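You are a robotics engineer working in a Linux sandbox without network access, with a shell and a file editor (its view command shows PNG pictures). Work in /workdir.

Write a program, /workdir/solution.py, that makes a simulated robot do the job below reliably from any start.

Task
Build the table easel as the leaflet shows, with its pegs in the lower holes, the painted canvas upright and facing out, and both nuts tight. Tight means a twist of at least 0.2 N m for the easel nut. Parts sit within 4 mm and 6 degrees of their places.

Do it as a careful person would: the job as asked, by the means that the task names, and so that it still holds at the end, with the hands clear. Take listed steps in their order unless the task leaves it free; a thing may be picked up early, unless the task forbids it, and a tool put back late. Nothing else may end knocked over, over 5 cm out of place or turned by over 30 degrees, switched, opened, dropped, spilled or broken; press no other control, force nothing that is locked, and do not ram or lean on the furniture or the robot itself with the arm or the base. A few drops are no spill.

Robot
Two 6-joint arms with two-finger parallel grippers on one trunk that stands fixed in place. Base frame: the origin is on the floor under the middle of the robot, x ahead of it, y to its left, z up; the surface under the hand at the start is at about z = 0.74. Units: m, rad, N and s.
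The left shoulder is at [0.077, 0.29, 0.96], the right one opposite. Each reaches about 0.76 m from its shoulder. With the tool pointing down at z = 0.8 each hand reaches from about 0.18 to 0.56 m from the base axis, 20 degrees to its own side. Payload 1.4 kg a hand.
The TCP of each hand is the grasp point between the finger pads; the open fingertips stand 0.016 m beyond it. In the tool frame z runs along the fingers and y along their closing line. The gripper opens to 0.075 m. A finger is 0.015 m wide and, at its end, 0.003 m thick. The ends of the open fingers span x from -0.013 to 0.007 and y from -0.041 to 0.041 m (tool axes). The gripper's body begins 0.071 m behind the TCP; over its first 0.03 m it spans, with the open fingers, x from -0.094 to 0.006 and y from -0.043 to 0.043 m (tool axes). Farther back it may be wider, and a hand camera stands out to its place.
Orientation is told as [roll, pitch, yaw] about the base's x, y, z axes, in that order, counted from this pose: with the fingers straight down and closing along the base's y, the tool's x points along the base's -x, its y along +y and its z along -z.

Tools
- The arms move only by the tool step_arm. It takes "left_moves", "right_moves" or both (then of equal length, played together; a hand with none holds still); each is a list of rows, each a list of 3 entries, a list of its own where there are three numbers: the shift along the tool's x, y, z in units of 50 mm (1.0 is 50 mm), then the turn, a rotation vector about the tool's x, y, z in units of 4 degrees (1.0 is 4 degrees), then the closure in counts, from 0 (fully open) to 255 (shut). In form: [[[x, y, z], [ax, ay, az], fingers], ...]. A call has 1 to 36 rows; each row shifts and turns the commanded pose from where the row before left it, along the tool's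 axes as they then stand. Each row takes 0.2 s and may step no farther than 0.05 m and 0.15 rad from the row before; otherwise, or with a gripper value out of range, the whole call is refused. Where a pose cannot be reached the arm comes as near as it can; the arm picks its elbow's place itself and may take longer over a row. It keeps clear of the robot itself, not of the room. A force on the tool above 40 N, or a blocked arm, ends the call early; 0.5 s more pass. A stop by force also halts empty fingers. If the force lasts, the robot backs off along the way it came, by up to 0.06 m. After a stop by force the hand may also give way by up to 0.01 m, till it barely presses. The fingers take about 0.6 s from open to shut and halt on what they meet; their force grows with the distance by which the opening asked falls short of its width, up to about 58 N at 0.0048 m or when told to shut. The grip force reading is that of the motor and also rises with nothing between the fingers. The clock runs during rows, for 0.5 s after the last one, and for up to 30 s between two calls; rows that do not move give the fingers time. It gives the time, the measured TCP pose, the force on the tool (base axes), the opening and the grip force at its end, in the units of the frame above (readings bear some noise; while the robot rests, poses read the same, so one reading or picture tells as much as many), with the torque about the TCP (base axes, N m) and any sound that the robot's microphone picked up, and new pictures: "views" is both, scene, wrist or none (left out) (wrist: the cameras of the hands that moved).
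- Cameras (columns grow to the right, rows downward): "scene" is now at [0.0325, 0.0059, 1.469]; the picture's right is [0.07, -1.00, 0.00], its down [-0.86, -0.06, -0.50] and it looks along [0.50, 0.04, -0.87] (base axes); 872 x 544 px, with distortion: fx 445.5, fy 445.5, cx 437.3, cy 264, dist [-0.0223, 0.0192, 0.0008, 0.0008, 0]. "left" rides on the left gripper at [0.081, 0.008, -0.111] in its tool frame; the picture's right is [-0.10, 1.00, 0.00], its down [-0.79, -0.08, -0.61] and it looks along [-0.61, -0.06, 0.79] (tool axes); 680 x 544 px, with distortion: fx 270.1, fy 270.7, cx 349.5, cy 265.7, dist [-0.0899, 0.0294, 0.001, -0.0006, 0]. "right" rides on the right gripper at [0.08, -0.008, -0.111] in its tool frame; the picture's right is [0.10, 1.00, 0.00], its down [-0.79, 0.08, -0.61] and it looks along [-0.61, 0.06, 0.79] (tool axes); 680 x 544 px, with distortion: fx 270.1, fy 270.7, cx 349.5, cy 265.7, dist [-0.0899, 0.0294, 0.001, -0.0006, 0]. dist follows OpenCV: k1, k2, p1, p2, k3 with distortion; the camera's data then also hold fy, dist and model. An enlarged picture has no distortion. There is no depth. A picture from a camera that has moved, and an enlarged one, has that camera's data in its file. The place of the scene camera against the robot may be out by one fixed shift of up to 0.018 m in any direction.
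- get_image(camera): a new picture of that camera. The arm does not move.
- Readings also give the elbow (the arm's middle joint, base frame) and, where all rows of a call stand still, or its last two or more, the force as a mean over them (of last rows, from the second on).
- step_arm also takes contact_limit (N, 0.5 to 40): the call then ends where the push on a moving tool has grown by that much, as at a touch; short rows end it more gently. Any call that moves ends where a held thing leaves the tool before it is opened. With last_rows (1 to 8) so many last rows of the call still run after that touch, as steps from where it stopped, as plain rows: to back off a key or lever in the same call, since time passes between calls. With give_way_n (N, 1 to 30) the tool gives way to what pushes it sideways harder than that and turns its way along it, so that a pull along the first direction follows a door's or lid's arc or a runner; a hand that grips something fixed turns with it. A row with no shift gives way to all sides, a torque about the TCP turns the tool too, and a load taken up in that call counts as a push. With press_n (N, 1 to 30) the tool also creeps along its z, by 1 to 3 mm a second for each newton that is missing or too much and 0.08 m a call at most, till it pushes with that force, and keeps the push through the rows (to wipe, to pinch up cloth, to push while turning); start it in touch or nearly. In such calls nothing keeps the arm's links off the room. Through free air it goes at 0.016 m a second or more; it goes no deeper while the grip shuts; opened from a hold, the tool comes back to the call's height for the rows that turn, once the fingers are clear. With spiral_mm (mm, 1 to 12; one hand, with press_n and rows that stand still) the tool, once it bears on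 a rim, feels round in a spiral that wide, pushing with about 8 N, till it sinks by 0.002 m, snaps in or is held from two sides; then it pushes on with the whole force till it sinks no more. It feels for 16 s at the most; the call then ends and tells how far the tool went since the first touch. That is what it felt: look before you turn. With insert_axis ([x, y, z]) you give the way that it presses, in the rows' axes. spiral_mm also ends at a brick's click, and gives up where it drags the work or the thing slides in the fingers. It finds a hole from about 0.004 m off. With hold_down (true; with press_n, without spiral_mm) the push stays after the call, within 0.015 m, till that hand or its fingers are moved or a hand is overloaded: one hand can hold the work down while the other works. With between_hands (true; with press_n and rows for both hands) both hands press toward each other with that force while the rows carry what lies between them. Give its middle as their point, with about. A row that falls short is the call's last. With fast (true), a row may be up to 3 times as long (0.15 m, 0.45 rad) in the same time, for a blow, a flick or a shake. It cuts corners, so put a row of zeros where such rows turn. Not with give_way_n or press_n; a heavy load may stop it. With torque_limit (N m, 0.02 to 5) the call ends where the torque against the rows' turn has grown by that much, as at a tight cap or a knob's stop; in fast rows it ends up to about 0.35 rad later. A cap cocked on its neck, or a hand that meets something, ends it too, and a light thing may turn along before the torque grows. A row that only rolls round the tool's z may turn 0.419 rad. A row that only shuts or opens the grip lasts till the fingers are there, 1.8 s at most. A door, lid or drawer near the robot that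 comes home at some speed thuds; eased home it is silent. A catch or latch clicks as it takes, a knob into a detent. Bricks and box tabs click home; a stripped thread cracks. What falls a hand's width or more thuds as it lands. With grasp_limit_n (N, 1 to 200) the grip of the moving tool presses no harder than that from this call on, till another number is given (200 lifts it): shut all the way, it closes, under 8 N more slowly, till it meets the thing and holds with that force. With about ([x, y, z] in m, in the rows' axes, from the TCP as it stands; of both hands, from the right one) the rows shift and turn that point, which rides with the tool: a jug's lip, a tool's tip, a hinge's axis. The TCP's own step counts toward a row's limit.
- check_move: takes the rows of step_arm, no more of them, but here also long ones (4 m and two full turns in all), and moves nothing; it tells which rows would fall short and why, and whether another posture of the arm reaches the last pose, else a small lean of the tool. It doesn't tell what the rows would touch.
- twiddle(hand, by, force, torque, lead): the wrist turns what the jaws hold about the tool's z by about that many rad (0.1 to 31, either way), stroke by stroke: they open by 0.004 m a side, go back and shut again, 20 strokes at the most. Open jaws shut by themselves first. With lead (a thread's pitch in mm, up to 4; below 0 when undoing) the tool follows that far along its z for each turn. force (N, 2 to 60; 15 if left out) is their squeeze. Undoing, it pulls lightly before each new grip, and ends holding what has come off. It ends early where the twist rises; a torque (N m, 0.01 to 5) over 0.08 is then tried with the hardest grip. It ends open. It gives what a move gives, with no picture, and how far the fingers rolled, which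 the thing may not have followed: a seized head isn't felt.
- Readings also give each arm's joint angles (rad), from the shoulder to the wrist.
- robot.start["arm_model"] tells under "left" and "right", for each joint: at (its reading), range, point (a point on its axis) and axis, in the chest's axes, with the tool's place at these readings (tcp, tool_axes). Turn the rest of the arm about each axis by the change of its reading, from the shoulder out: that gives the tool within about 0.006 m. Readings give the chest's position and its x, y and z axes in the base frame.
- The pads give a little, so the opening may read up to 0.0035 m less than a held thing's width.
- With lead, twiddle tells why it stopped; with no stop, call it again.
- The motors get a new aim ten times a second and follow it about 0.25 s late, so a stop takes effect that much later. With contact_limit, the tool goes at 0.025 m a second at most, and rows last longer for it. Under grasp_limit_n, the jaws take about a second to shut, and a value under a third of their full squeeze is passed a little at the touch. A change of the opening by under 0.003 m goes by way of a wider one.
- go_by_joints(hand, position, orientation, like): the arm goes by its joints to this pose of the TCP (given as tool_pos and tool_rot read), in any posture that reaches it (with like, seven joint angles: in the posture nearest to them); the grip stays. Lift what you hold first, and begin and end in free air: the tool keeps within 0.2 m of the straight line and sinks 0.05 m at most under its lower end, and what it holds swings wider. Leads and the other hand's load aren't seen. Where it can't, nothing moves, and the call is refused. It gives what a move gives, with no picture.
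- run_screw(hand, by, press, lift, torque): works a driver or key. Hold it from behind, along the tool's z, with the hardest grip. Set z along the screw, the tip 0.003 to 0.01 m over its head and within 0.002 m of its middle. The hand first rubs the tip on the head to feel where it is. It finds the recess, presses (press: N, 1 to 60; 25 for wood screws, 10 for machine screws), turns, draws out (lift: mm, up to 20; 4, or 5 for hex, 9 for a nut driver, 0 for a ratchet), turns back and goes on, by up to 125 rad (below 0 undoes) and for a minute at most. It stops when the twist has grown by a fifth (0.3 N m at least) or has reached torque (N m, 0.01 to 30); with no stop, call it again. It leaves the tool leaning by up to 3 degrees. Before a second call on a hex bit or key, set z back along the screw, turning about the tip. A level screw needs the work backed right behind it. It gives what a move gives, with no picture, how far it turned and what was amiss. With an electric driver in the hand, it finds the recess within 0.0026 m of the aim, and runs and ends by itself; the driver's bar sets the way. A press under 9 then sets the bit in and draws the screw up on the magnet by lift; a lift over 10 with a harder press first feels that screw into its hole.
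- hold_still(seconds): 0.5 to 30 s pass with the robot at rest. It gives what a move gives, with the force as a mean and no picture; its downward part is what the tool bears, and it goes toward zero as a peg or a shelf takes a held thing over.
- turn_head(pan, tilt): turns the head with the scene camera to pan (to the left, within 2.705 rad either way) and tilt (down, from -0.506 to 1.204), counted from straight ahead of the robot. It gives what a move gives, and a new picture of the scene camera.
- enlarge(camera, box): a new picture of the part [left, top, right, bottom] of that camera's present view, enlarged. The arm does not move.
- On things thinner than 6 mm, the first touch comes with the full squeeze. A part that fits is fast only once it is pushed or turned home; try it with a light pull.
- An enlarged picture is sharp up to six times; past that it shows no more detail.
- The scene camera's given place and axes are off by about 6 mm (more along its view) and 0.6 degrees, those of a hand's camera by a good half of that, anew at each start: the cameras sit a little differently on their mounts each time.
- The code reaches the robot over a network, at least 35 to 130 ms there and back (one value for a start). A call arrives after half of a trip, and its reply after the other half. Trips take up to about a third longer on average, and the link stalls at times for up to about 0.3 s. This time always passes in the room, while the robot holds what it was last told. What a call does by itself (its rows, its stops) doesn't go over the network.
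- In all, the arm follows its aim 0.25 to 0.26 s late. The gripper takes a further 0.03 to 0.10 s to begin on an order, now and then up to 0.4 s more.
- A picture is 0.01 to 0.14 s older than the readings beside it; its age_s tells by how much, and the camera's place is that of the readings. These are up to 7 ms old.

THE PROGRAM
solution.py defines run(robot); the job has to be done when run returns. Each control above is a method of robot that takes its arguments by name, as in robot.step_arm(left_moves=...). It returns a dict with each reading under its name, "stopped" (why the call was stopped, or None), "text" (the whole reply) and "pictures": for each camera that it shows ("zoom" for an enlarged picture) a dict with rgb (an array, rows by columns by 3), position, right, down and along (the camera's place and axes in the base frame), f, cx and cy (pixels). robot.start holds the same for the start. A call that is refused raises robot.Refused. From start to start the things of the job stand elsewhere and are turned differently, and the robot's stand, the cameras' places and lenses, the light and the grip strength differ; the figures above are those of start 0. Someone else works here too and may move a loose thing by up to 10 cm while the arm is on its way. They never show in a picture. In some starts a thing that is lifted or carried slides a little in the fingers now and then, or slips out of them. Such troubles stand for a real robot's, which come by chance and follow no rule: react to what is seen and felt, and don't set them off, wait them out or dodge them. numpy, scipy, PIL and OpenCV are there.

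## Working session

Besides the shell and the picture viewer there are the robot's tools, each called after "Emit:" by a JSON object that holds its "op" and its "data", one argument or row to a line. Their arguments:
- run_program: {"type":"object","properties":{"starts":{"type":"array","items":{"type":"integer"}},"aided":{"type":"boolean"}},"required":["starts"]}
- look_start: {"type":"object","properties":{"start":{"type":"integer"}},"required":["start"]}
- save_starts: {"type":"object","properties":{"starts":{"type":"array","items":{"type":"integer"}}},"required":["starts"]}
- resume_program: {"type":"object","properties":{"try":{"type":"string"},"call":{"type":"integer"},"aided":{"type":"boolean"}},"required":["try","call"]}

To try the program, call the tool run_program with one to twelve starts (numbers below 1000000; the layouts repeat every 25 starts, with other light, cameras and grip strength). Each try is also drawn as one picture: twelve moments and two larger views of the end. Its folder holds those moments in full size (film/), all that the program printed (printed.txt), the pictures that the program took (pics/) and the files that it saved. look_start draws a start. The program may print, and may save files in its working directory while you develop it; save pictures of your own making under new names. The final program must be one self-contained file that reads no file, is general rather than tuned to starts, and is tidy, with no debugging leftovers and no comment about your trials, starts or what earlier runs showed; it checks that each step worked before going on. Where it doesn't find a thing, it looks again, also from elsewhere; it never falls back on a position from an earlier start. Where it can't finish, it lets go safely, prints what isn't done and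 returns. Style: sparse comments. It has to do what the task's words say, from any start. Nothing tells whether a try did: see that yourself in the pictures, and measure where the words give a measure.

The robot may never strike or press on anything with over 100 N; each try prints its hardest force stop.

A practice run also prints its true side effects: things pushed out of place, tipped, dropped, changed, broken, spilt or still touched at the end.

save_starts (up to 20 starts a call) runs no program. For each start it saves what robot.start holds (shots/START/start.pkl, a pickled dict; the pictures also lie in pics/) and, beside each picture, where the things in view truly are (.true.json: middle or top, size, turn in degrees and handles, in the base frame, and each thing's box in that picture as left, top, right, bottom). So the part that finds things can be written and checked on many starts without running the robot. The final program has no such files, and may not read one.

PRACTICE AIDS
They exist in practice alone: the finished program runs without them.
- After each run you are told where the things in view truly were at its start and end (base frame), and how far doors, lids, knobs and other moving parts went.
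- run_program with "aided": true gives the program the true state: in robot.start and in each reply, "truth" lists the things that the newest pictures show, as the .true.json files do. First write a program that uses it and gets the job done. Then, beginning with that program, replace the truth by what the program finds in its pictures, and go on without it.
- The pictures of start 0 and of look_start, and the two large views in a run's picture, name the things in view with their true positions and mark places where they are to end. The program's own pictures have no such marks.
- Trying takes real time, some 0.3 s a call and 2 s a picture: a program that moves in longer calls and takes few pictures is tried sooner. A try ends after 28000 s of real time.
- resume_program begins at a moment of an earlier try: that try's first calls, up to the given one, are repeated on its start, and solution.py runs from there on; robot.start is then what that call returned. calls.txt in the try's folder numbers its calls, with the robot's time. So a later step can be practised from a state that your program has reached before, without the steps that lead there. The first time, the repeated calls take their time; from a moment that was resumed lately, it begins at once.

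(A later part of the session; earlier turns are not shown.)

```bash
cd /workdir/dev; cat handle.py
```

```text
from plan import *


# How deep (mm) the canvas is in its stand, and how far (degrees) it leans: half as far as would jam it.
LEANS = np.array([(deep, 0) for deep in range(28, 17, -2)] + [(min(17, 56 / a - a / 15), a) for a in np.arange(0.7, 11, 0.7)])


class Handler(Planner):
    """Looks at parts, takes them and puts them down."""

    unsure, tried = False, None

    def load(self, arm):
        return moved(arm.held.T, SKIN[arm.held.kind]) if arm.held else None

    def go(self, arm, q, opening=None):
        """Takes an arm to joint angles, clear of everything."""
        route = self.room(arm).route(arm.q, q, arm.opening if opening is None else max(opening, arm.opening), self.load(arm))
        if route is None:
            raise Trouble('there is no way for the %s arm' % arm.name)
        arm.travel(route, None if opening is None else closure(opening))

    def parking(self, arm):
        return pose(rz(1.2 * arm.side) @ DOWN, (0.13, 0.56 * arm.side, 0.98))

    def park(self, arm):
        if gap(arm.T, self.parking(arm))[0] > 0.05:
            self.go(arm, arm.solve(self.parking(arm), -1))

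    def glance(self, arm, first=None):
        """Looks through a hand's camera at all that it shows, and gives the fits."""
        view, undo = self.shoot(arm), self.belief.snapshot()
        shown = sorted(self.showing(view, self.things), key=lambda t: (t is first, -t.shape.radius))
        fits = self.sights(view, shown)
        resting = [t for t in shown if t.parent is None and t is not self.slots[0].part and fits[t].count > 25]
        if len(resting) > 2 and sum(fits[t].good for t in resting) < len(resting) / 2:
            for lead in [resting] + [[t] for t in resting[:5]] + [None]:
                undo()
                arm.refresh()
                if lead:
                    arm.distrust(0.3)
                    again = self.sights(view, [t for t in shown if [t] != lead]) if self.sight(view, lead, 0.5, True).good else {}
                    if sum(again[t].good for t in resting if t in again) >= max(2, 0.6 * len(resting)):
                        fits |= again
                        break
            self.note('lost', arm.name, lead and len(lead))
        if any(fit.count > 40 and fit.quality < 0.4 and thing in self.loose() for thing, fit in fits.items()):
            self.unsure = True
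        return fits

    def sights(self, view, things):
        return {t: self.sight(view, [t], 0.6 if t in self.boards else 0.72, t in self.boards) for t in things}

    def lens(self, arm):
        return self.lenses[arm.name if arm else 'scene']

    def zoom(self, arm, T, at, span):
        return float(np.clip(self.lens(arm)['size'][1] * apply(inv(T), at)[2] / self.lens(arm)['f'] / span, 1.05, 6))

    def look(self, arm, groups, at, span):
        """An enlarged look at a point, span wide, through a hand's camera or the head's."""
        view = self.shoot(arm, at, self.zoom(arm, (arm.camera if arm else self.head).world, at, span))
        return [self.sight(view, group) for group in groups]

    def prospect(self, arm, parts, K, span, q=None):
        """The doubt that a look would leave about each part, in the axes of the pose K; with q, from those joint angles."""
        T = self.head.world if arm is None else arm.camera.world if q is None else arm.pose(q) @ arm.camera.T
        view = Outlook(self.lens(arm), Frame(T), K[:3, 3], self.zoom(arm, T, K[:3, 3], span))
        bodies = [(SAME, Balls(a.balls(q if a is arm else None))) for a in self.arms]
        doubts = []
        for part in parts:
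            t = Trace(view, K, [part.solid], [o.solid for o in self.things if o is not part] + bodies, 14.)
            if len(t) < 10:
                doubts.append(spread(50, 1.5))
                continue
            J = t.rates(t.n)
            doubts.append(np.linalg.inv(J.T @ J / max(1., len(t) / 30.) ** 0.5 + np.linalg.inv(spread(50, 1.5))) + self.blur(view, K, t.P))
        return doubts

    def vantage(self, arm, parts, K, span, weights, room):
        """Joint angles from which a hand's camera best shows how the parts lie to each other, beside the other cameras."""
        known = sum(np.linalg.inv(sum(self.prospect(eye, parts, K, span))) for eye in (self.other(arm), None))
        rng, best = self.chance, (math.sqrt(weights @ np.diag(np.linalg.inv(known))), None)
        before, count = best[0], 0
        heading = math.atan2(K[1, 3] - 0.3 * arm.side, K[0, 3] - 0.06)
        for _ in range(700):
            yaw, pitch, swing, roll = rng.uniform((-0.5, -1.4, -1.2, -1.9), (0.5, 0, 1.2, 1.9))
            R = rz(heading + yaw) @ ry(pitch) @ rx(swing) @ rz(roll) @ DOWN
            subject = apply(arm.camera.T, unit(rng.uniform((-0.8, -0.75, 1), (0.8, 0.1, 1))) * rng.uniform(0.12, 0.26))
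            q = arm.solve(pose(R, K[:3, 3] - R @ subject), 0.1)
            if q is None or room.gap(q, WIDEST) < 0.025:
                continue
            doubt = np.linalg.inv(known + np.linalg.inv(sum(self.prospect(arm, parts, K, span, q))))
            best = min(best, (math.sqrt(weights @ np.diag(doubt)) + 1e-4 * np.abs(q - arm.q) @ LEVER, q), key=lambda b: b[0])
            count += 1
            if count == 45:
                break
        self.note('vantage', before * 1000, best[0] * 1000, count)
        return best[1] if before > 0.0004 and best[0] < 0.8 * before else None

    def watch(self, eyes, parts, K, span):
        """Looks at parts around the pose K through the cameras that show them; gives those seen, and those missed."""
        seen, missed = set(), set()
        for eye in eyes:
            shown = [p for p, d in zip(parts, self.prospect(eye, parts, K, span)) if d[0, 0] < 0.04 ** 2]
            if len(shown) > 1 or (shown and eye and eye.held):
                for part, fit in zip(shown, self.look(eye, [[p] for p in shown], K[:3, 3], span)):
                    (seen if fit.good else missed if fit.count > 20 else set()).add(part)
        return seen, missed - seen

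    def review(self):
        """Looks over the whole table and finds the parts that have moved."""
        for arm in self.arms:
            self.park(arm)
        view = self.survey_view()
        if self.slots[0].part and not self.slots[1].part and not self.sight(view, [self.slots[0].part]).good:
            self.slots[0].part = None
        for board in self.boards:
            self.belief.loosen(board, spread((5, 5, 0), (0, 0, 2)))
            self.sight(view, [board], 0.55, True)
        for thing in self.loose():
            if thing.parent is None:
                self.belief.loosen(thing, spread(1.5, 1), thing.world @ shift(*thing.shape.centre))
                fit = self.sight(view, [thing])
                if not fit.good and fit.count > 25:
                    self.forget(thing)
                    if thing in self.things:
                        self.sight(view, [thing])
        if self.missing():
            self.discover(view, self.on_table)
        self.unsure = False

    def in_sight(self, view, points, bodies):
        u, z = view.project(points)
        seen = view.inside(u, 20) & (z > 0.02)
        for T, shape in self.solids(self.boards) + [(SAME, Balls(balls)) for balls in bodies]:
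            seen[seen] = ~shape.hides(apply(inv(T), points[seen]), apply(inv(T), view.eye), 0.006)
        return seen

    def lookout(self, arm, grid, worth):
        """Seeks the joint angles from which a hand's camera sees most of what is worth seeing: its worth, the arm, they and the points."""
        room, best = Room(arm, self.solids()), (0, arm, arm.q, worth < 0)
        for k in range(420):
            q = self.chance.uniform((-0.9, 0, -1.2, -1.1, -0.8, -1.9), (0.9, 1, 0.2, 0.1, 0.8, 1.9))
            q[3] -= q[1] + q[2]
            q = q if k < 220 else best[2] + self.chance.normal(0, 0.13, 6)
            if arm.solve(arm.pose(q), 0.08) is not None and q[2] > -1.3:
                view = Outlook(self.lens(arm), Frame(arm.pose(q) @ arm.camera.T), grid[0], 1)
                ray = view.eye - grid
                seen = self.in_sight(view, grid, [arm.balls(q, WIDEST)]) & (ray[:, 2] > 1.6 * (ray * ray).sum(1))
                if worth @ seen > best[0] and room.gap(q, WIDEST) > 0.03:
                    best = worth @ seen, arm, q, seen
        return best

    def hunt(self, kinds, spare=0):
        """Looks for missing parts through the hands' cameras, first where the head cannot see; spare looks go to any kind."""
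        grid = np.stack(np.meshgrid(np.arange(self.edge, 0.81, 0.025), np.arange(-0.64, 0.62, 0.025), [TABLE + 0.01]), -1).reshape(-1, 3)
        apart = np.min([b.shape.distance(apply(inv(b.world), grid)) for b in self.boards], 0)
        likely = self.on_table[self.table.cells(grid)] * ramp(apart, 0.24, 0.06)
        grid, likely = grid[likely > 0], likely[likely > 0]
        overview = Outlook(self.lens(None), self.head, grid[0], 1)
        worth = likely * np.where(self.in_sight(overview, grid, [a.balls() for a in self.arms]), 0.015, 1.)
        for look in range(12):
            if not [kind for kind in self.missing() if kind in kinds or look < spare]:
                break
            _, arm, q, seen = max((self.lookout(arm, grid, worth) for arm in self.arms), key=lambda o: o[0])
            self.park(self.other(arm))
            self.go(arm, q, WIDEST)
            self.glance(arm)
            self.discover(self.shoot(arm), self.on_table)
            worth[seen] *= 0.15

    def calibrate(self, arm):
        """Learns an arm's errors from looks at the things on its side."""
        board = self.boards[arm.side < 0].world[:3, 3]
        for x, y, z, yaw, pitch, roll in ((-0.06, 0, 0.93, 0, 15, 0), (-0.08, -0.07, 0.88, -65, 10, 15), (-0.09, -0.14, 0.9, 20, 30, -20)):
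            R = ry(-math.radians(pitch)) @ rx(math.radians(roll) * arm.side) @ rz(math.radians(yaw) * arm.side) @ DOWN
            for up in (0, 0.03, 0.06):
                q = arm.solve(pose(R, (min(board[0], 0.48) + x, board[1] + y * arm.side, z + up)))
                if q is not None and self.room(arm).gap(q, WIDEST) > 0.03:
                    self.go(arm, q)
                    self.glance(arm)
                    break

    def close_look(self, arm, part, at):
        """Makes sure of a part from just above it."""
        self.belief.loosen(part, spread(1, 0.7), part.world @ shift(*part.shape.centre))
        fit = self.glance(arm, part).get(part)
        closer = self.look(arm, [[part]], at, min(0.16, 4 * part.shape.radius))[0]
        if not (fit and fit.good) and not (closer.good and closer.quality > 0.85):
            self.forget(part)
            self.unsure = True
        if self.unsure:
            raise Trouble('a part is not where it was')

    def surround(self, arm, part, grasp, goal, above):
        near = blend(goal, above, 0.45)
        arm.follow(arm.steps(near), True, closure(grasp.open))
        arm.settle(near, (2, 1.5, 2), 1.2, 3)
        arm.line(goal, 0.04)
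        miss = arm.settle(goal, (1.2, 1.5, 1.2), 1.2, 3)
        self.note('take', part.kind, miss)
        if np.abs(miss[:3]).max() > 0.004:
            arm.line(above)
            raise Trouble('the fingers did not get around the %s' % part.kind)

    def approach(self, arm, part, grasp):
        """Goes near a part for a close look; gives the tool pose for the grasp, and the one to come from."""
        self.tried = arm, grasp.final
        above = self.room(arm).way_out(part.world @ grasp.T, grasp.open)
        if above is None:
            raise Trouble('the %s is not to be reached' % part.kind)
        self.go(arm, arm.solve(above), grasp.open + 0.008)
        self.close_look(arm, part, (part.world @ grasp.T)[:3, 3])
        room, goal = self.room(arm), part.world @ grasp.T
        rise = next((z for z in np.arange(0, 0.004, 0.0005) if room.cost(shift(z=z) @ goal, grasp.open) < NEVER), None)
        above = None if rise is None else room.way_out(shift(z=rise) @ goal, grasp.open)
        if above is None:
            raise Trouble('the %s lies otherwise than it seemed' % part.kind)
        return shift(z=rise) @ goal, above

    def seize(self, arm, part, grasp):
        goal, above = self.approach(arm, part, grasp)
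        self.surround(arm, part, grasp, goal, above)
        arm.grip(0, 8 if grasp.skew else 45)
        for _ in range(3):
            # Wider than a peg: the fingertips have the chocks beside it.
            if part.kind == 'peg' and arm.opening > 0.0127:
                self.note('chocks', arm.opening)
                higher = shift(z=0.0012) @ arm.T
                arm.grip(grasp.open)
                arm.settle(higher, 0.5, 1.2, 3)
                arm.grip(0, 45)
        self.note('width', arm.opening, grasp.width)
        if not -0.005 < arm.opening - grasp.width < 0.003 + 0.025 * grasp.skew + 0.012 * grasp.slant:
            arm.grip(grasp.open)
            arm.line(above)
            self.unsure = True
            raise Trouble('the fingers missed the %s' % part.kind)
        arm.held, arm.width = part, grasp.width - 0.001
        self.belief.attach(part, arm.tool)

    def take(self, arm, part, grasp):
        self.park(self.other(arm))
        self.seize(arm, part, grasp)
        if grasp.skew:
            self.tilt_out(arm, part, grasp)
        else:
            up = self.lift(self.room(arm), part.kind, part.world, grasp)
            arm.line(shift(z=0.03) @ arm.T if up is None else up @ inv(part.world @ grasp.T) @ arm.T, 0.04)
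        self.held_flat(arm, grasp)
        self.feel(arm)

    def tilt_out(self, arm, canvas, grasp):
        """Leans the pinched canvas forward in its stand till it lies flat between the pads, and draws it out in a firm grip."""
        stand, hold, skew, poses = pose(rz(yaw_of(canvas.world)), canvas.world[:3, 3]), inv(canvas.T), grasp.skew, []
        for deep, lean in zip(LEANS[:, 0] / 1000, np.radians(LEANS[:, 1])):
            W = stand @ shift(0, 0.0075, 0.03 - deep) @ pose(rx(lean)) @ mm(y=-7)
            for skew in np.maximum(skew - np.radians([1.5, 1, 0.5, 0]), 0):
                inside, outside = (W @ shift(z=z) @ PIVOT @ pose(rx(skew - grasp.skew)) @ inv(PIVOT) @ hold for z in (0, deep + 0.006))
                if all(arm.solve(T, 0.035) is not None for T in (inside, outside)):
                    break
            poses.append(inside)
            if skew < 0.01 and deep < 0.016:
                break
        arm.push(poses + poses[-1:] * 2, 3 * grasp.skew * stand[:3, 1] + 0.5 * EZ, apply(inv(arm.T), stand[:3, 3]))
        self.note('leant', math.degrees(grasp.skew), math.degrees(lean), math.degrees(skew), arm.opening, offset(poses[-1], arm.T))
        arm.follow(arm.path(poses[-1:]) + arm.steps(outside, 0.04) + arm.steps(shift(z=0.008) @ outside, 0.04, outside), False, grasp_limit_n=200)
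        arm.grip(0, 45)
        self.note('width', arm.opening, grasp.width)
        canvas.T = inv(grasp.final.T) @ grasp.T @ canvas.T

    def held_flat(self, arm, grasp):
        """Takes in that the pads have drawn the part in between them."""
        M, loose = adjoint(grasp.final.T), 1 + 8 * grasp.skew + 30 * grasp.slant
        self.belief.loosen(arm.held, spread((0.7 * loose, 3, 0.7 * loose), (4, 1.5 * loose, 4)), arm.T)
        self.belief.insist(arm.held, arm.tool, inv(grasp.final.T), M @ spread((300, 0.4 * loose, 300), (0.8 * loose, 300, 0.8 * loose)) @ M.T)

    def feel(self, arm):
        """Finds how the held part lies in the fingers now."""
        part = arm.held
        before = part.T  #dev
        for size in (0.5, 3, 7):
            self.belief.loosen(part, spread((size, 0.05 * size, size), (0.2 * size, 2 * size, 0.2 * size)), arm.T)
            if self.look(arm, [[part]], arm.T[:3, 3], min(0.2, 4 * part.shape.radius) * (1 + size / 8))[0].good:
                self.note('feel', size, offset(SAME, part.T @ inv(before)))
                return
        raise Trouble('the %s is not to be seen in the hand' % part.kind)

    def let_go(self, arm, spare=0.012):
        part = arm.held
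        self.belief.attach(part, None)
        self.belief.loosen(part, spread(1, 1), arm.T)
        arm.held, opening = None, arm.width + 0.002 + spare
        arm.grip(opening)
        self.back_off(arm, opening)

    def back_off(self, arm, opening):
        room = self.room(arm)
        away = room.way_out(arm.T, opening)
        if away is None:
            away = room.way_out(arm.T, opening, far=0.03)
        arm.line(arm.T @ shift(z=-0.03) if away is None else away)

    @staticmethod
    def present_grasp(arm):
        grasp = Grasp((0, 0, 0), EY, -EZ, 0, arm.width * 1000)
        grasp.T = inv(arm.held.T)
        return grasp

    def put_down(self, arm, W):
        """Lays the held part at W, where it rests on the table or a board."""
        part = arm.held
        above = self.lift(self.room(arm), part.kind, W, self.present_grasp(arm))
        if above is None:
            raise Trouble('the %s cannot be put there' % part.kind)
        self.go(arm, arm.solve(above))
        self.feel(arm)
        self.glance(arm, part)
        near = shift(z=0.008) @ W @ inv(part.T)
        arm.line(near)
        arm.settle(near, 2, 0.8, 3, part.T)
        arm.line(shift(z=-0.0015) @ W @ inv(part.T), 0.03, False)
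        self.note('down', offset(W, part.world))
        self.let_go(arm)
        self.glance(arm, part)
        self.ground(part)

    def hand_over(self, giver, grasp, W):
        """Holds a part out at W for the other hand to take."""
        part, taker = giver.held, self.other(giver)
        self.park(taker)
        self.go(giver, giver.path([W @ inv(part.T)])[0])
        self.feel(giver)
        self.seize(taker, part, grasp)
        giver.held = None
        giver.grip(0.03)
        self.back_off(giver, 0.03)
        self.held_flat(taker, grasp)
        self.feel(taker)
        self.park(giver)

    def draw_near(self, canvas, arm, hook, way):
        """Draws the canvas's board nearer, with one finger behind the canvas."""
        board, before = self.boards[1], self.boards[1].world
        self.park(self.other(arm))
        self.surround(arm, canvas, hook, *self.approach(arm, canvas, hook))
        poses = [board.world @ inv(before) @ B @ inv(board.world) @ canvas.world @ mm(y=-13) @ hook.T for B in way]
        pull = -2 * board.world[:3, 1]
        arm.push([blend(arm.T, poses[0], t) for t in (0.3, 0.6)] + poses + poses[-1:] * 2, pull, FINGERTIP)
        self.note('drawn', arm.name, math.degrees(hook.skew), offset(way[0], way[-1]), offset(poses[-1], arm.T))
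        riders, short = self.riders(board), (arm.T - poses[-1])[:3, 3] * (1, 1, 0)
        for rider in riders:
            self.belief.attach(rider, board)
        board.T = shift(*short) @ board.world @ inv(before) @ way[-1]
        self.belief.loosen(board, spread((6, 4, 0), (0, 0, 3)), canvas.world)
        self.belief.loosen(canvas, spread((5, 1, 0), (1, 0, 0.5)))
        arm.line(shift(*-0.005 * pull) @ arm.T, free=False)
        self.back_off(arm, hook.open)
        self.glance(arm, canvas)
        for rider in riders:
            self.belief.attach(rider, None)
        self.note('board', offset(self.board_home, board.world))
        self.review()

    def drag(self, part, found):
        """Draws a part that cannot be gripped where it lies to a better place, under a fingertip."""
        arm, poses, way = found
        self.tried = arm, part
        self.note('drag', part.kind, arm.name, len(poses), poses[0][:3, 2], poses[0][:3, 3], poses[-1][:3, 3])
        self.park(self.other(arm))
        self.go(arm, arm.solve(Room(arm, self.solids()).way_out(shift(z=0.006) @ poses[0], 0)), 0.03)
        self.close_look(arm, part, poses[0][:3, 3])
        change = shift(*(part.world @ inv(way[0]) @ poses[0] - poses[0])[:3, 3])
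        poses = [change @ blend(A, B, t) for A, B in zip(poses, poses[1:]) for t in (0, 1 / 3, 2 / 3)] + [change @ poses[-1]] * 3
        arm.follow(arm.steps(shift(z=0.006) @ poses[0]), True, closure(0))
        arm.settle(shift(z=0.004) @ poses[0], 1.5, 1.5, 2)
        arm.push(poses[:1] * 2, -2 * EZ, FINGERTIP)
        arm.push(poses[:1] * 2, -4.5 * EZ, FINGERTIP)
        lead = np.zeros(3)
        for k in [*range(0, len(poses) - 3, 6), len(poses) - 2, len(poses) - 2]:
            arm.push(poses[k:k + 7], -4.5 * EZ + lead, FINGERTIP)
            lead = np.clip(lead + 110 * (poses[k:k + 7][-1] - arm.T)[:3, 3] * (1, 1, 0), -3, 3)
        self.note('dragged', (arm.T - poses[-1])[:3, 3] * 1000, arm.force)
        at = shift(*arm.T[:3, 3])
        self.belief.put(part, None, shift(*(arm.T - poses[-1])[:3, 3] * (1, 1, 0)) @ change @ way[-1], spread(1, 3))
        self.belief.loosen(part, spread((6, 6, 2), (1, 1, 10)), at)
        arm.push([arm.T] * 2, 0 * EZ, FINGERTIP)
        arm.line(shift(z=0.007) @ arm.T, free=False)
        self.back_off(arm, 0)
        arm.grip(0.05)
        fit = self.glance(arm, part).get(part)
        if fit and fit.good:
            self.note('lies', offset(change @ way[-1], part.world))
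            self.ground(part)
        else:
            self.forget(part)
        self.review()
```

```bash
cd /workdir/dev; cat job.py | head -360
```

```text
import contextlib
from handle import *


PLAYS = {'foot': adjoint(mm(0, 60.8)) @ spread((0.3, 0.3, 0.1), (0.1, 0.1, 1)) @ adjoint(mm(0, 60.8)).T,
         'upright': spread(0.6, (1.3, 1.3, 1.5)), 'peg': spread(1, (3, 0.1, 3)), 'ledge': spread(1, 2), 'canvas': spread(3, 2),
         'head': spread(2, 2), 'nut': spread(2, 2)}
TRIES = 0.00062 * np.array([(0, 0)] + [math.sqrt(k) * rz(2.4 * k)[:2, 0] for k in range(11)])


class Job(Handler):
    """Builds the easel, slot by slot."""

    pressing = slot = threaded = None
    troubles = 0

    def prepare(self):
        for arm in self.arms:
            T = self.parking(arm)
            self.call('go_by_joints', hand=arm.name, position=T[:3, 3].tolist(), orientation=euler_of(T))
            arm.command = ik(arm.side, T)
        self.survey()
        self.mark('surveyed')
        for arm in self.arms:
            self.calibrate(arm)
            self.park(arm)
        self.hunt(('rail', 'foot', 'ledge'), 3)
        self.site = self.choose_site()
        self.note('site', self.site[:3, 3], yaw_of(self.site))
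        self.mark('prepared')

    def report(self, trouble):
        print('Trouble: %s.' % trouble)

    def mark(self, name):
        pass

    def shift_aside(self, part, endings, worth=NEVER):
        """Puts a part where it is easier to take, if there is a way that is worth it; tells whether it did."""
        starts = self.starts(part)
        found = self.stopover(part, starts, endings)
        if not found and part in self.blockers(self.easel):
            found = self.stopover(part, starts, {(arm, grasp): grasp.cost for arm in self.arms for grasp in GRASPS[part.kind]})
        if found and found[0] < worth:
            arm, grasp, W = found[1:]
            self.note('aside', part.kind, arm.name, found[0], grasp.slant, W[:3, 3], yaw_of(W))
            self.take(arm, part, grasp)
            self.put_down(arm, W)
        elif worth == NEVER and len(starts) < 20 and (found := self.drag_way(part)):
            self.drag(part, found)
        else:
            return False
        self.mark('aside')
        return True

    def lay_aside(self, arm):
        """Puts the held part down for a new grasp; the canvas, which cannot be put down, goes to the other hand."""
        part = arm.held
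        starts, endings = {(arm, self.present_grasp(arm)): 0}, self.endings(self.slot_for(part), self.easel)
        found = (self.meeting if part.kind == 'canvas' else self.stopover)(part, starts, endings)
        if found:
            (self.hand_over if part.kind == 'canvas' else self.put_down)(arm, *found[3:])
        return bool(found)

    def make_room(self, slot):
        """Clears the site, and brings near what will be out of reach once the easel stands; tells whether it moved a part."""
        blockers = [t for t in self.blockers(self.easel) if t.kind != slot.kind]
        far = [t for t in self.loose() if t.kind not in ('canvas', slot.kind) and self.moves[t.kind] < 3
               and not self.behind_canvas(t) and len(self.starts(t, None, 3, self.to_come(t))) < 3]
        for part in blockers + far:
            if self.moves[part.kind] < 7 and self.shift_aside(part, self.endings(self.slot_for(part), self.easel)):
                self.moves[part.kind] += 1
                return True
        return False

    def behind_canvas(self, part):
        return part.kind in ('head', 'nut') and any(np.linalg.norm((part.middle - c.middle)[:2]) < 0.13 for c in self.loose('canvas'))

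    def fetch(self, slot):
        """Brings a part for the slot into a hand, in a grasp that can put it in."""
        for turn in range(6):
            if not self.loose(slot.kind):
                self.review()
                self.hunt([slot.kind])
            parts = [p for p in self.blockers(self.easel) if p.kind == slot.kind == 'foot'] or self.loose(slot.kind)
            parts.sort(key=lambda p: -len(self.starts(p, None, 8)))
            if not parts:
                raise Trouble('the %s is not to be found' % slot.kind)
            endings = self.endings(slot, self.easel, [t for t in self.loose() if t.kind != slot.kind]) or self.endings(slot, self.easel)
            choices = [(cost + endings[arm, grasp.final], part, arm, grasp) for part in parts
                       for (arm, grasp), cost in self.holds(part.kind, part.world, endings, [part]).items()]
            cost, part, arm, grasp = min(choices, key=lambda c: c[0], default=(NEVER, None, None, None))
            worth = cost - 3 * turn
            if slot.kind == 'canvas':
                if turn < 2 and (way := self.draw_way(parts[0], endings)):
                    self.draw_near(parts[0], *way)
                    continue
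                found = self.meeting(parts[0], self.starts(parts[0]), endings)
                if found and found[0] + 0.7 < cost:
                    self.note('fetch', 'meeting', found[1].name, found[0] + 3, cost, found[4][:3, 3])
                    self.take(found[1], parts[0], found[2])
                    self.lay_aside(found[1])
                    return self.carrier()
            elif worth > min(endings.values(), default=0) + 2 and any(self.shift_aside(p, endings, worth) for p in parts):
                continue
            if part:
                self.note('fetch', part.kind, arm.name, cost, len(choices), grasp.T[:3, 3], grasp.T[:3, 2])
                self.take(arm, part, grasp)
                return arm
            self.unsure = True
            break
        raise Trouble('no grasp was found for the %s' % slot.kind)

    def turned(self, arm, slot):
        """Gives the held part the axes of the best of the turns in which it can go into its slot."""
        room = Room(arm, self.built_before(slot, self.easel))
        self.belief.turn(arm.held, inv(slot.best_turn(room, self.easel, inv(arm.held.T), arm.width + 0.01)))

    def lay_rail(self, arm, slot):
        part = arm.held
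        self.put_down(arm, self.site)
        slot.part = part
        self.belief.insist(part, None, pose(rz(yaw_of(part.world)), (*part.world[:2, 3], TABLE)), spread((300, 300, 0.2), (0.1, 0.1, 300)))

    def guide(self, slot, base=None, tilt=0.):
        """How the held part is led in: by its key, or tilted, by its hole for one of two bases."""
        self.slot, self.base, self.tilt = slot, base, pose(ry(tilt))
        self.key = slot.key if base is None else shift((inv(slot.T) @ base.T)[0, 3]) @ slot.key

    def aim(self, out=0., aside=(0, 0)):
        """The pose for the key on the parts that it goes on, drawn out by some way."""
        slot = self.slot
        K = slot.T @ self.key @ shift(z=out)
        if len(slot.on) == 1:
            return slot.on[0].part.world @ inv(slot.on[0].T) @ K @ shift(*aside)
        ends = {s: s.part.world @ shift(z=(inv(s.T) @ K)[2, 3]) for s in slot.on}
        a, b = ends.values()
        x = unit(a[:3, 3] - b[:3, 3])
        y = unit(np.cross(a[:3, 2] + b[:3, 2], x))
        return pose(np.array([x, y, np.cross(x, y)]).T, ends.get(self.base, (a + b) / 2)[:3, 3]) @ shift(*aside)

    def tool_at(self, arm, out=0., aside=(0, 0)):
        return self.aim(out, aside) @ self.tilt @ inv(arm.held.T @ self.key)

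    def miss(self, arm):
        """How the held part's key lies to its way in: aside, still to go, and turned."""
        K = arm.held.world @ self.key @ inv(self.tilt)
        out = offset(self.aim(), K)[2]
        return offset(self.aim(out), K) + np.r_[0, 0, out, 0, 0, 0]

    def shaken(self, size=1.):
        """Takes in that the easel may have slid on the table, and its uprights rocked in their sockets."""
        self.belief.loosen(self.slots[0].part, spread((size, size, 0), (0, 0, 0.6 * size)))
        for slot in self.slots:
            if slot.part and slot.kind == 'upright':
                self.belief.loosen(slot.part, spread(0.05, np.array([0.25, 0.4, 0.3]) * size + (size > 1) * 0.5), slot.part.world @ mm(z=14))

    def relocate(self):
        """Finds the easel again after it may have been pushed some way."""
        self.belief.loosen(self.slots[0].part, spread((10, 10, 0), (0, 0, 5)))
        built = [s.part for s in self.slots if s.part]
        good = self.look(None, [built], apply(self.easel, (0, -0.04, 0.06)), 0.4)[0].good
        self.note('relocate', good, self.easel[:3, 3], yaw_of(self.easel))
        return good

    def beside(self, arm, poses):
        """The room that is left for the other arm while this one goes through some poses."""
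        swept = [arm.balls(q) for q in (arm.solve(T, -1) for T in [arm.T] + poses) if q is not None]
        swept += [moved(T, self.load(arm)) + (0, 0, 0, 0.008) for T in poses if arm.held]
        return Room(self.other(arm), self.solids(), np.vstack(swept))

    def steady(self, room, feet, grasps):
        """Holds the easel down by a foot: in a grip, or under shut fingers."""
        arm, options = room.arm, [(foot, g) for foot in feet for g in grasps]
        rise = shift(z=0.005 * (grasps is PRESSES))
        costs = [room.cost(rise @ foot.world @ g.T, g.open) + g.cost for foot, g in options]
        for k in np.argsort(costs)[:30]:
            foot, grasp = options[k]
            above = room.way_out(rise @ foot.world @ grasp.T, grasp.open) if costs[k] < NEVER else None
            if above is not None and self.room(arm).route(arm.q, arm.solve(above), arm.opening) is not None:
                break
        else:
            return False
        self.note('steady', arm.name, costs[k], grasp.T[:3, 3], grasp.T[:3, 2])
        self.go(arm, arm.solve(above), grasp.open + 0.004)
        self.glance(arm, foot)
        self.pressing, T = arm, foot.world @ grasp.T
        if grasp.width:
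            self.surround(arm, foot, grasp, T, above)
            arm.grip(0)
            T = arm.T
        else:
            arm.line(shift(z=0.006) @ T)
            arm.settle(shift(z=0.004) @ T, 1.5, 1, 2)
        arm.push([T] * 2, -2.5 * EZ, FINGERTIP)
        arm.push([T] * 2, -8 * EZ, FINGERTIP)
        self.note('presses', offset(T, arm.T), arm.force, arm.opening)
        return True

    def unsteady(self):
        arm, self.pressing = self.pressing, None
        if arm:
            arm.push([arm.T] * 2, 0 * EZ, FINGERTIP)
            if arm.opening > 0.02:
                arm.grip(arm.opening + 0.014)
            arm.line(shift(z=0.005) @ arm.T, free=False)
            self.back_off(arm, arm.opening)

    def observers(self, arm, out):
        """The cameras that are to watch a part go in; the other hand comes to help where its view adds much."""
        other, room = self.other(arm), self.beside(arm, [self.tool_at(arm, z) for z in np.linspace(out, 0, 3 + int(out / 0.025))])
        if self.slot.kind == 'peg' and self.steady(room, [self.slot.on[0].on[0].part], PRESSES):
            return [arm, None, other]
        weights = np.array([1, 1, 0.2, 0.02 ** 2, 0.02 ** 2, 0.02 ** 2])
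        q = self.vantage(other, [arm.held] + [s.part for s in self.slot.on], self.aim(out), self.slot.span, weights, room)
        if q is None or self.room(other).route(other.q, q, WIDEST) is None:
            return [arm, None]
        self.go(other, q, WIDEST)
        self.glance(other)
        return [arm, None, other]

    def inspect(self, arm, out):
        """Looks at the held part and the parts that it goes on."""
        slot = self.slot
        parts = [arm.held] + [s.part for s in slot.on]
        middle = self.aim(out) @ inv(self.key) @ slot.key @ shift(z=min(0, slot.mouth - out) * (out > slot.mouth))
        missed = self.watch(self.eyes, parts, middle, slot.span)[1]
        self.note('seen', self.miss(arm), len(missed))
        if missed:
            if arm.held in missed and out > slot.mouth:
                self.feel(arm)
            if missed - {arm.held}:
                self.relocate()
            self.watch(self.eyes, parts, middle, slot.span)
        if not self.shown >= ({self.base.part} if self.base else set(parts[1:])):
            raise Trouble('the %s and its place are not both to be seen' % slot.kind)
        return self.miss(arm)

    def align(self, arm, out, within=1.):
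        """Looks and corrects till the held part is on its way in, some way out."""
        for _ in range(4):
            miss = self.inspect(arm, out)
            if np.abs(miss[:2]).max() * 1000 < within and np.abs(miss[3:]).max() < 0.02:
                return
            arm.settle(self.tool_at(arm, out), (within / 2, within / 2, 1.5), 0.5, 2, arm.held.T @ self.key)

    def shove(self, arm, out, force, wiggle=0.):
        """Moves the held part along its way in and pushes, rocking it by wiggle degrees; gives how far it still has to go."""
        key, goal, start = arm.held.T @ self.key, self.aim(out) @ self.tilt, self.miss(arm)[2]
        poses = [self.aim(z) @ self.tilt for z in np.linspace(start, out, int(abs(start - out) / 0.005) + 2)[1:]] + [goal] * 2
        if wiggle:
            sway = [math.radians(wiggle) * np.array([math.cos(t), math.sin(t), 0.6 * math.sin(1.5 * t)]) for t in np.arange(10) * 1.2]
            poses += [goal @ pose(rot(v)) for v in sway] + [goal] * 2
        arm.push([K @ inv(key) for K in poses], -force * goal[:3, 2], key[:3, 3])
        self.note('shove', out * 1000, force, wiggle, self.miss(arm), arm.force)
        return self.miss(arm)[2]

    def touching(self, arm):
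        """Takes in that the held part's key bears on the rim of its hole."""
        part, base, M = arm.held, self.slot.on[0].part, adjoint(self.key)
        W = part.world @ self.key @ shift(z=self.slot.mouth - self.miss(arm)[2]) @ inv(self.key)
        self.belief.insist(part, base, inv(base.world) @ W, M @ spread((300, 300, 1), 300) @ M.T)

    def enter(self, arm, depth=0.0055, above=0.003):
        """Tries the part at the mouth, a little elsewhere each time, till it goes in."""
        mouth, level = self.slot.mouth, self.slot.kind == 'peg'
        for k, aside in enumerate(TRIES * (1 + 0.4 * min(self.troubles, 2))):
            arm.line(self.tool_at(arm, mouth + above, aside), 0.03, False)
            if k % 3 == 0:
                self.shaken(0.5 * (k > 0))
                self.align(arm, mouth + above)
            arm.settle(self.tool_at(arm, mouth + above, aside), (0.4, 0.4, 1.5), 0.5, 4, arm.held.T @ self.key)
            self.note('settle', self.miss(arm))
            arm.line(self.tool_at(arm, mouth - depth, aside), 0.015, False)
            self.note('peck', self.miss(arm))
            if self.miss(arm)[2] > mouth - 0.0035:
                self.shove(arm, mouth - depth, 2.5 if self.pressing else 1.2, 0.7)
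            entered = self.miss(arm)[2] < mouth - 0.003
            if level:
                self.shaken(1.5)
                if not entered:
                    self.touching(arm)
                miss = self.inspect(arm, mouth)
                entered = entered and miss[2] < mouth - 0.003 and np.abs(miss[:2]).max() < 0.002
            if entered:
                return
        raise Trouble('the %s does not go in' % self.slot.kind)

    def home(self, arm, force):
        """Pushes a part that has entered all the way in."""
        while (stage := self.miss(arm)[2] - 0.025) > 0.008:
            if self.shove(arm, stage, 0.5) > stage + 0.006 and self.shove(arm, stage, force, 1) > stage + 0.006:
                raise Trouble('the %s sticks on its way' % self.slot.kind)
        left = self.shove(arm, 0, min(1, force / 2))
        for share, wiggle in ((0.5, 0), (1, 1), (1, 2)):
            if left > 0.0012:
                left = self.shove(arm, 0, share * force, wiggle)
        if left > 0.003:
            raise Trouble('the %s does not go home' % self.slot.kind)

    def present(self, arm, slot):
        """Carries the held part to just before its slot, and sets the cameras on it."""
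        self.guide(slot)
        self.go(arm, arm.path([self.aim() @ inv(slot.key) @ slot.shifts[0] @ inv(arm.held.T)])[0])
        self.shaken()
        self.shown.clear()
        self.feel(arm)
        self.glance(arm, arm.held)
        self.eyes = self.observers(arm, slot.mouth + 0.003)
        self.mark('over ' + slot.kind)

    def release(self, arm, slot):
        """Lets go of a part in its slot and checks that it sits there; if not, grips it again to push it home."""
        part, parent = arm.held, slot.on[0] if slot.kind in ('upright', 'peg') else self.slots[0]
        for last in (False, False, True):
            grasp = self.present_grasp(arm)
            self.shove(arm, 0, 0)
            self.let_go(arm, 0.008)
            self.shaken()
            self.belief.attach(part, parent.part)
            if slot.kind == 'upright':
                part.T = part.T @ mm(z=14) @ pose(rx(-0.018)) @ mm(z=-14)
            fit = self.glance(arm, part).get(part)
            if not (fit and fit.good):
                self.belief.loosen(part, spread(3, 3), part.world @ shift(*part.shape.centre))
                if not self.watch([arm, None], [part] + [s.part for s in slot.on], part.world, 1.3 * slot.span)[0] >= {part}:
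                    self.belief.attach(part, None)
                    self.unsure = True
                    raise Trouble('the %s has not stayed in its place' % part.kind)
            place = self.aim() @ inv(self.key)
            miss = offset(place, part.world)
            self.note('placed', miss)
            if last or (np.abs(miss[:3]).max() < 0.0024 and np.abs(miss[3:] * (1, part.kind != 'peg', 1)).max() < 0.08):
                break
            self.seize(arm, part, grasp)
            self.lay_canvas(arm, slot) if slot.kind == 'canvas' else self.home(arm, 5)
        self.unsteady()
        slot.part = part
        self.belief.insist(part, parent.part, inv(parent.part.world) @ place, PLAYS[slot.kind])

    def lay_foot(self, arm, slot):
        self.enter(arm)
        self.home(arm, 4)

    lay_upright = lay_foot

    def lay_peg(self, arm, slot):
        self.enter(arm)
        for force, wiggle, near in ((0.5, 0, 0.001), (2, 1, 0.001), (3, 2, 0.002), (4, 2, 0.003)):
            self.shove(arm, -0.001, force, wiggle)
            self.shaken(1.5)
            miss = self.inspect(arm, slot.mouth)
            if np.abs(miss[:2]).max() > 0.003:
                break
            if miss[2] < near:
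                return
        raise Trouble('the peg does not go home')

    def lay_ledge(self, arm, slot):
        """Tilted a little, it takes the upright far from the hand first, and then leads that one along."""
```

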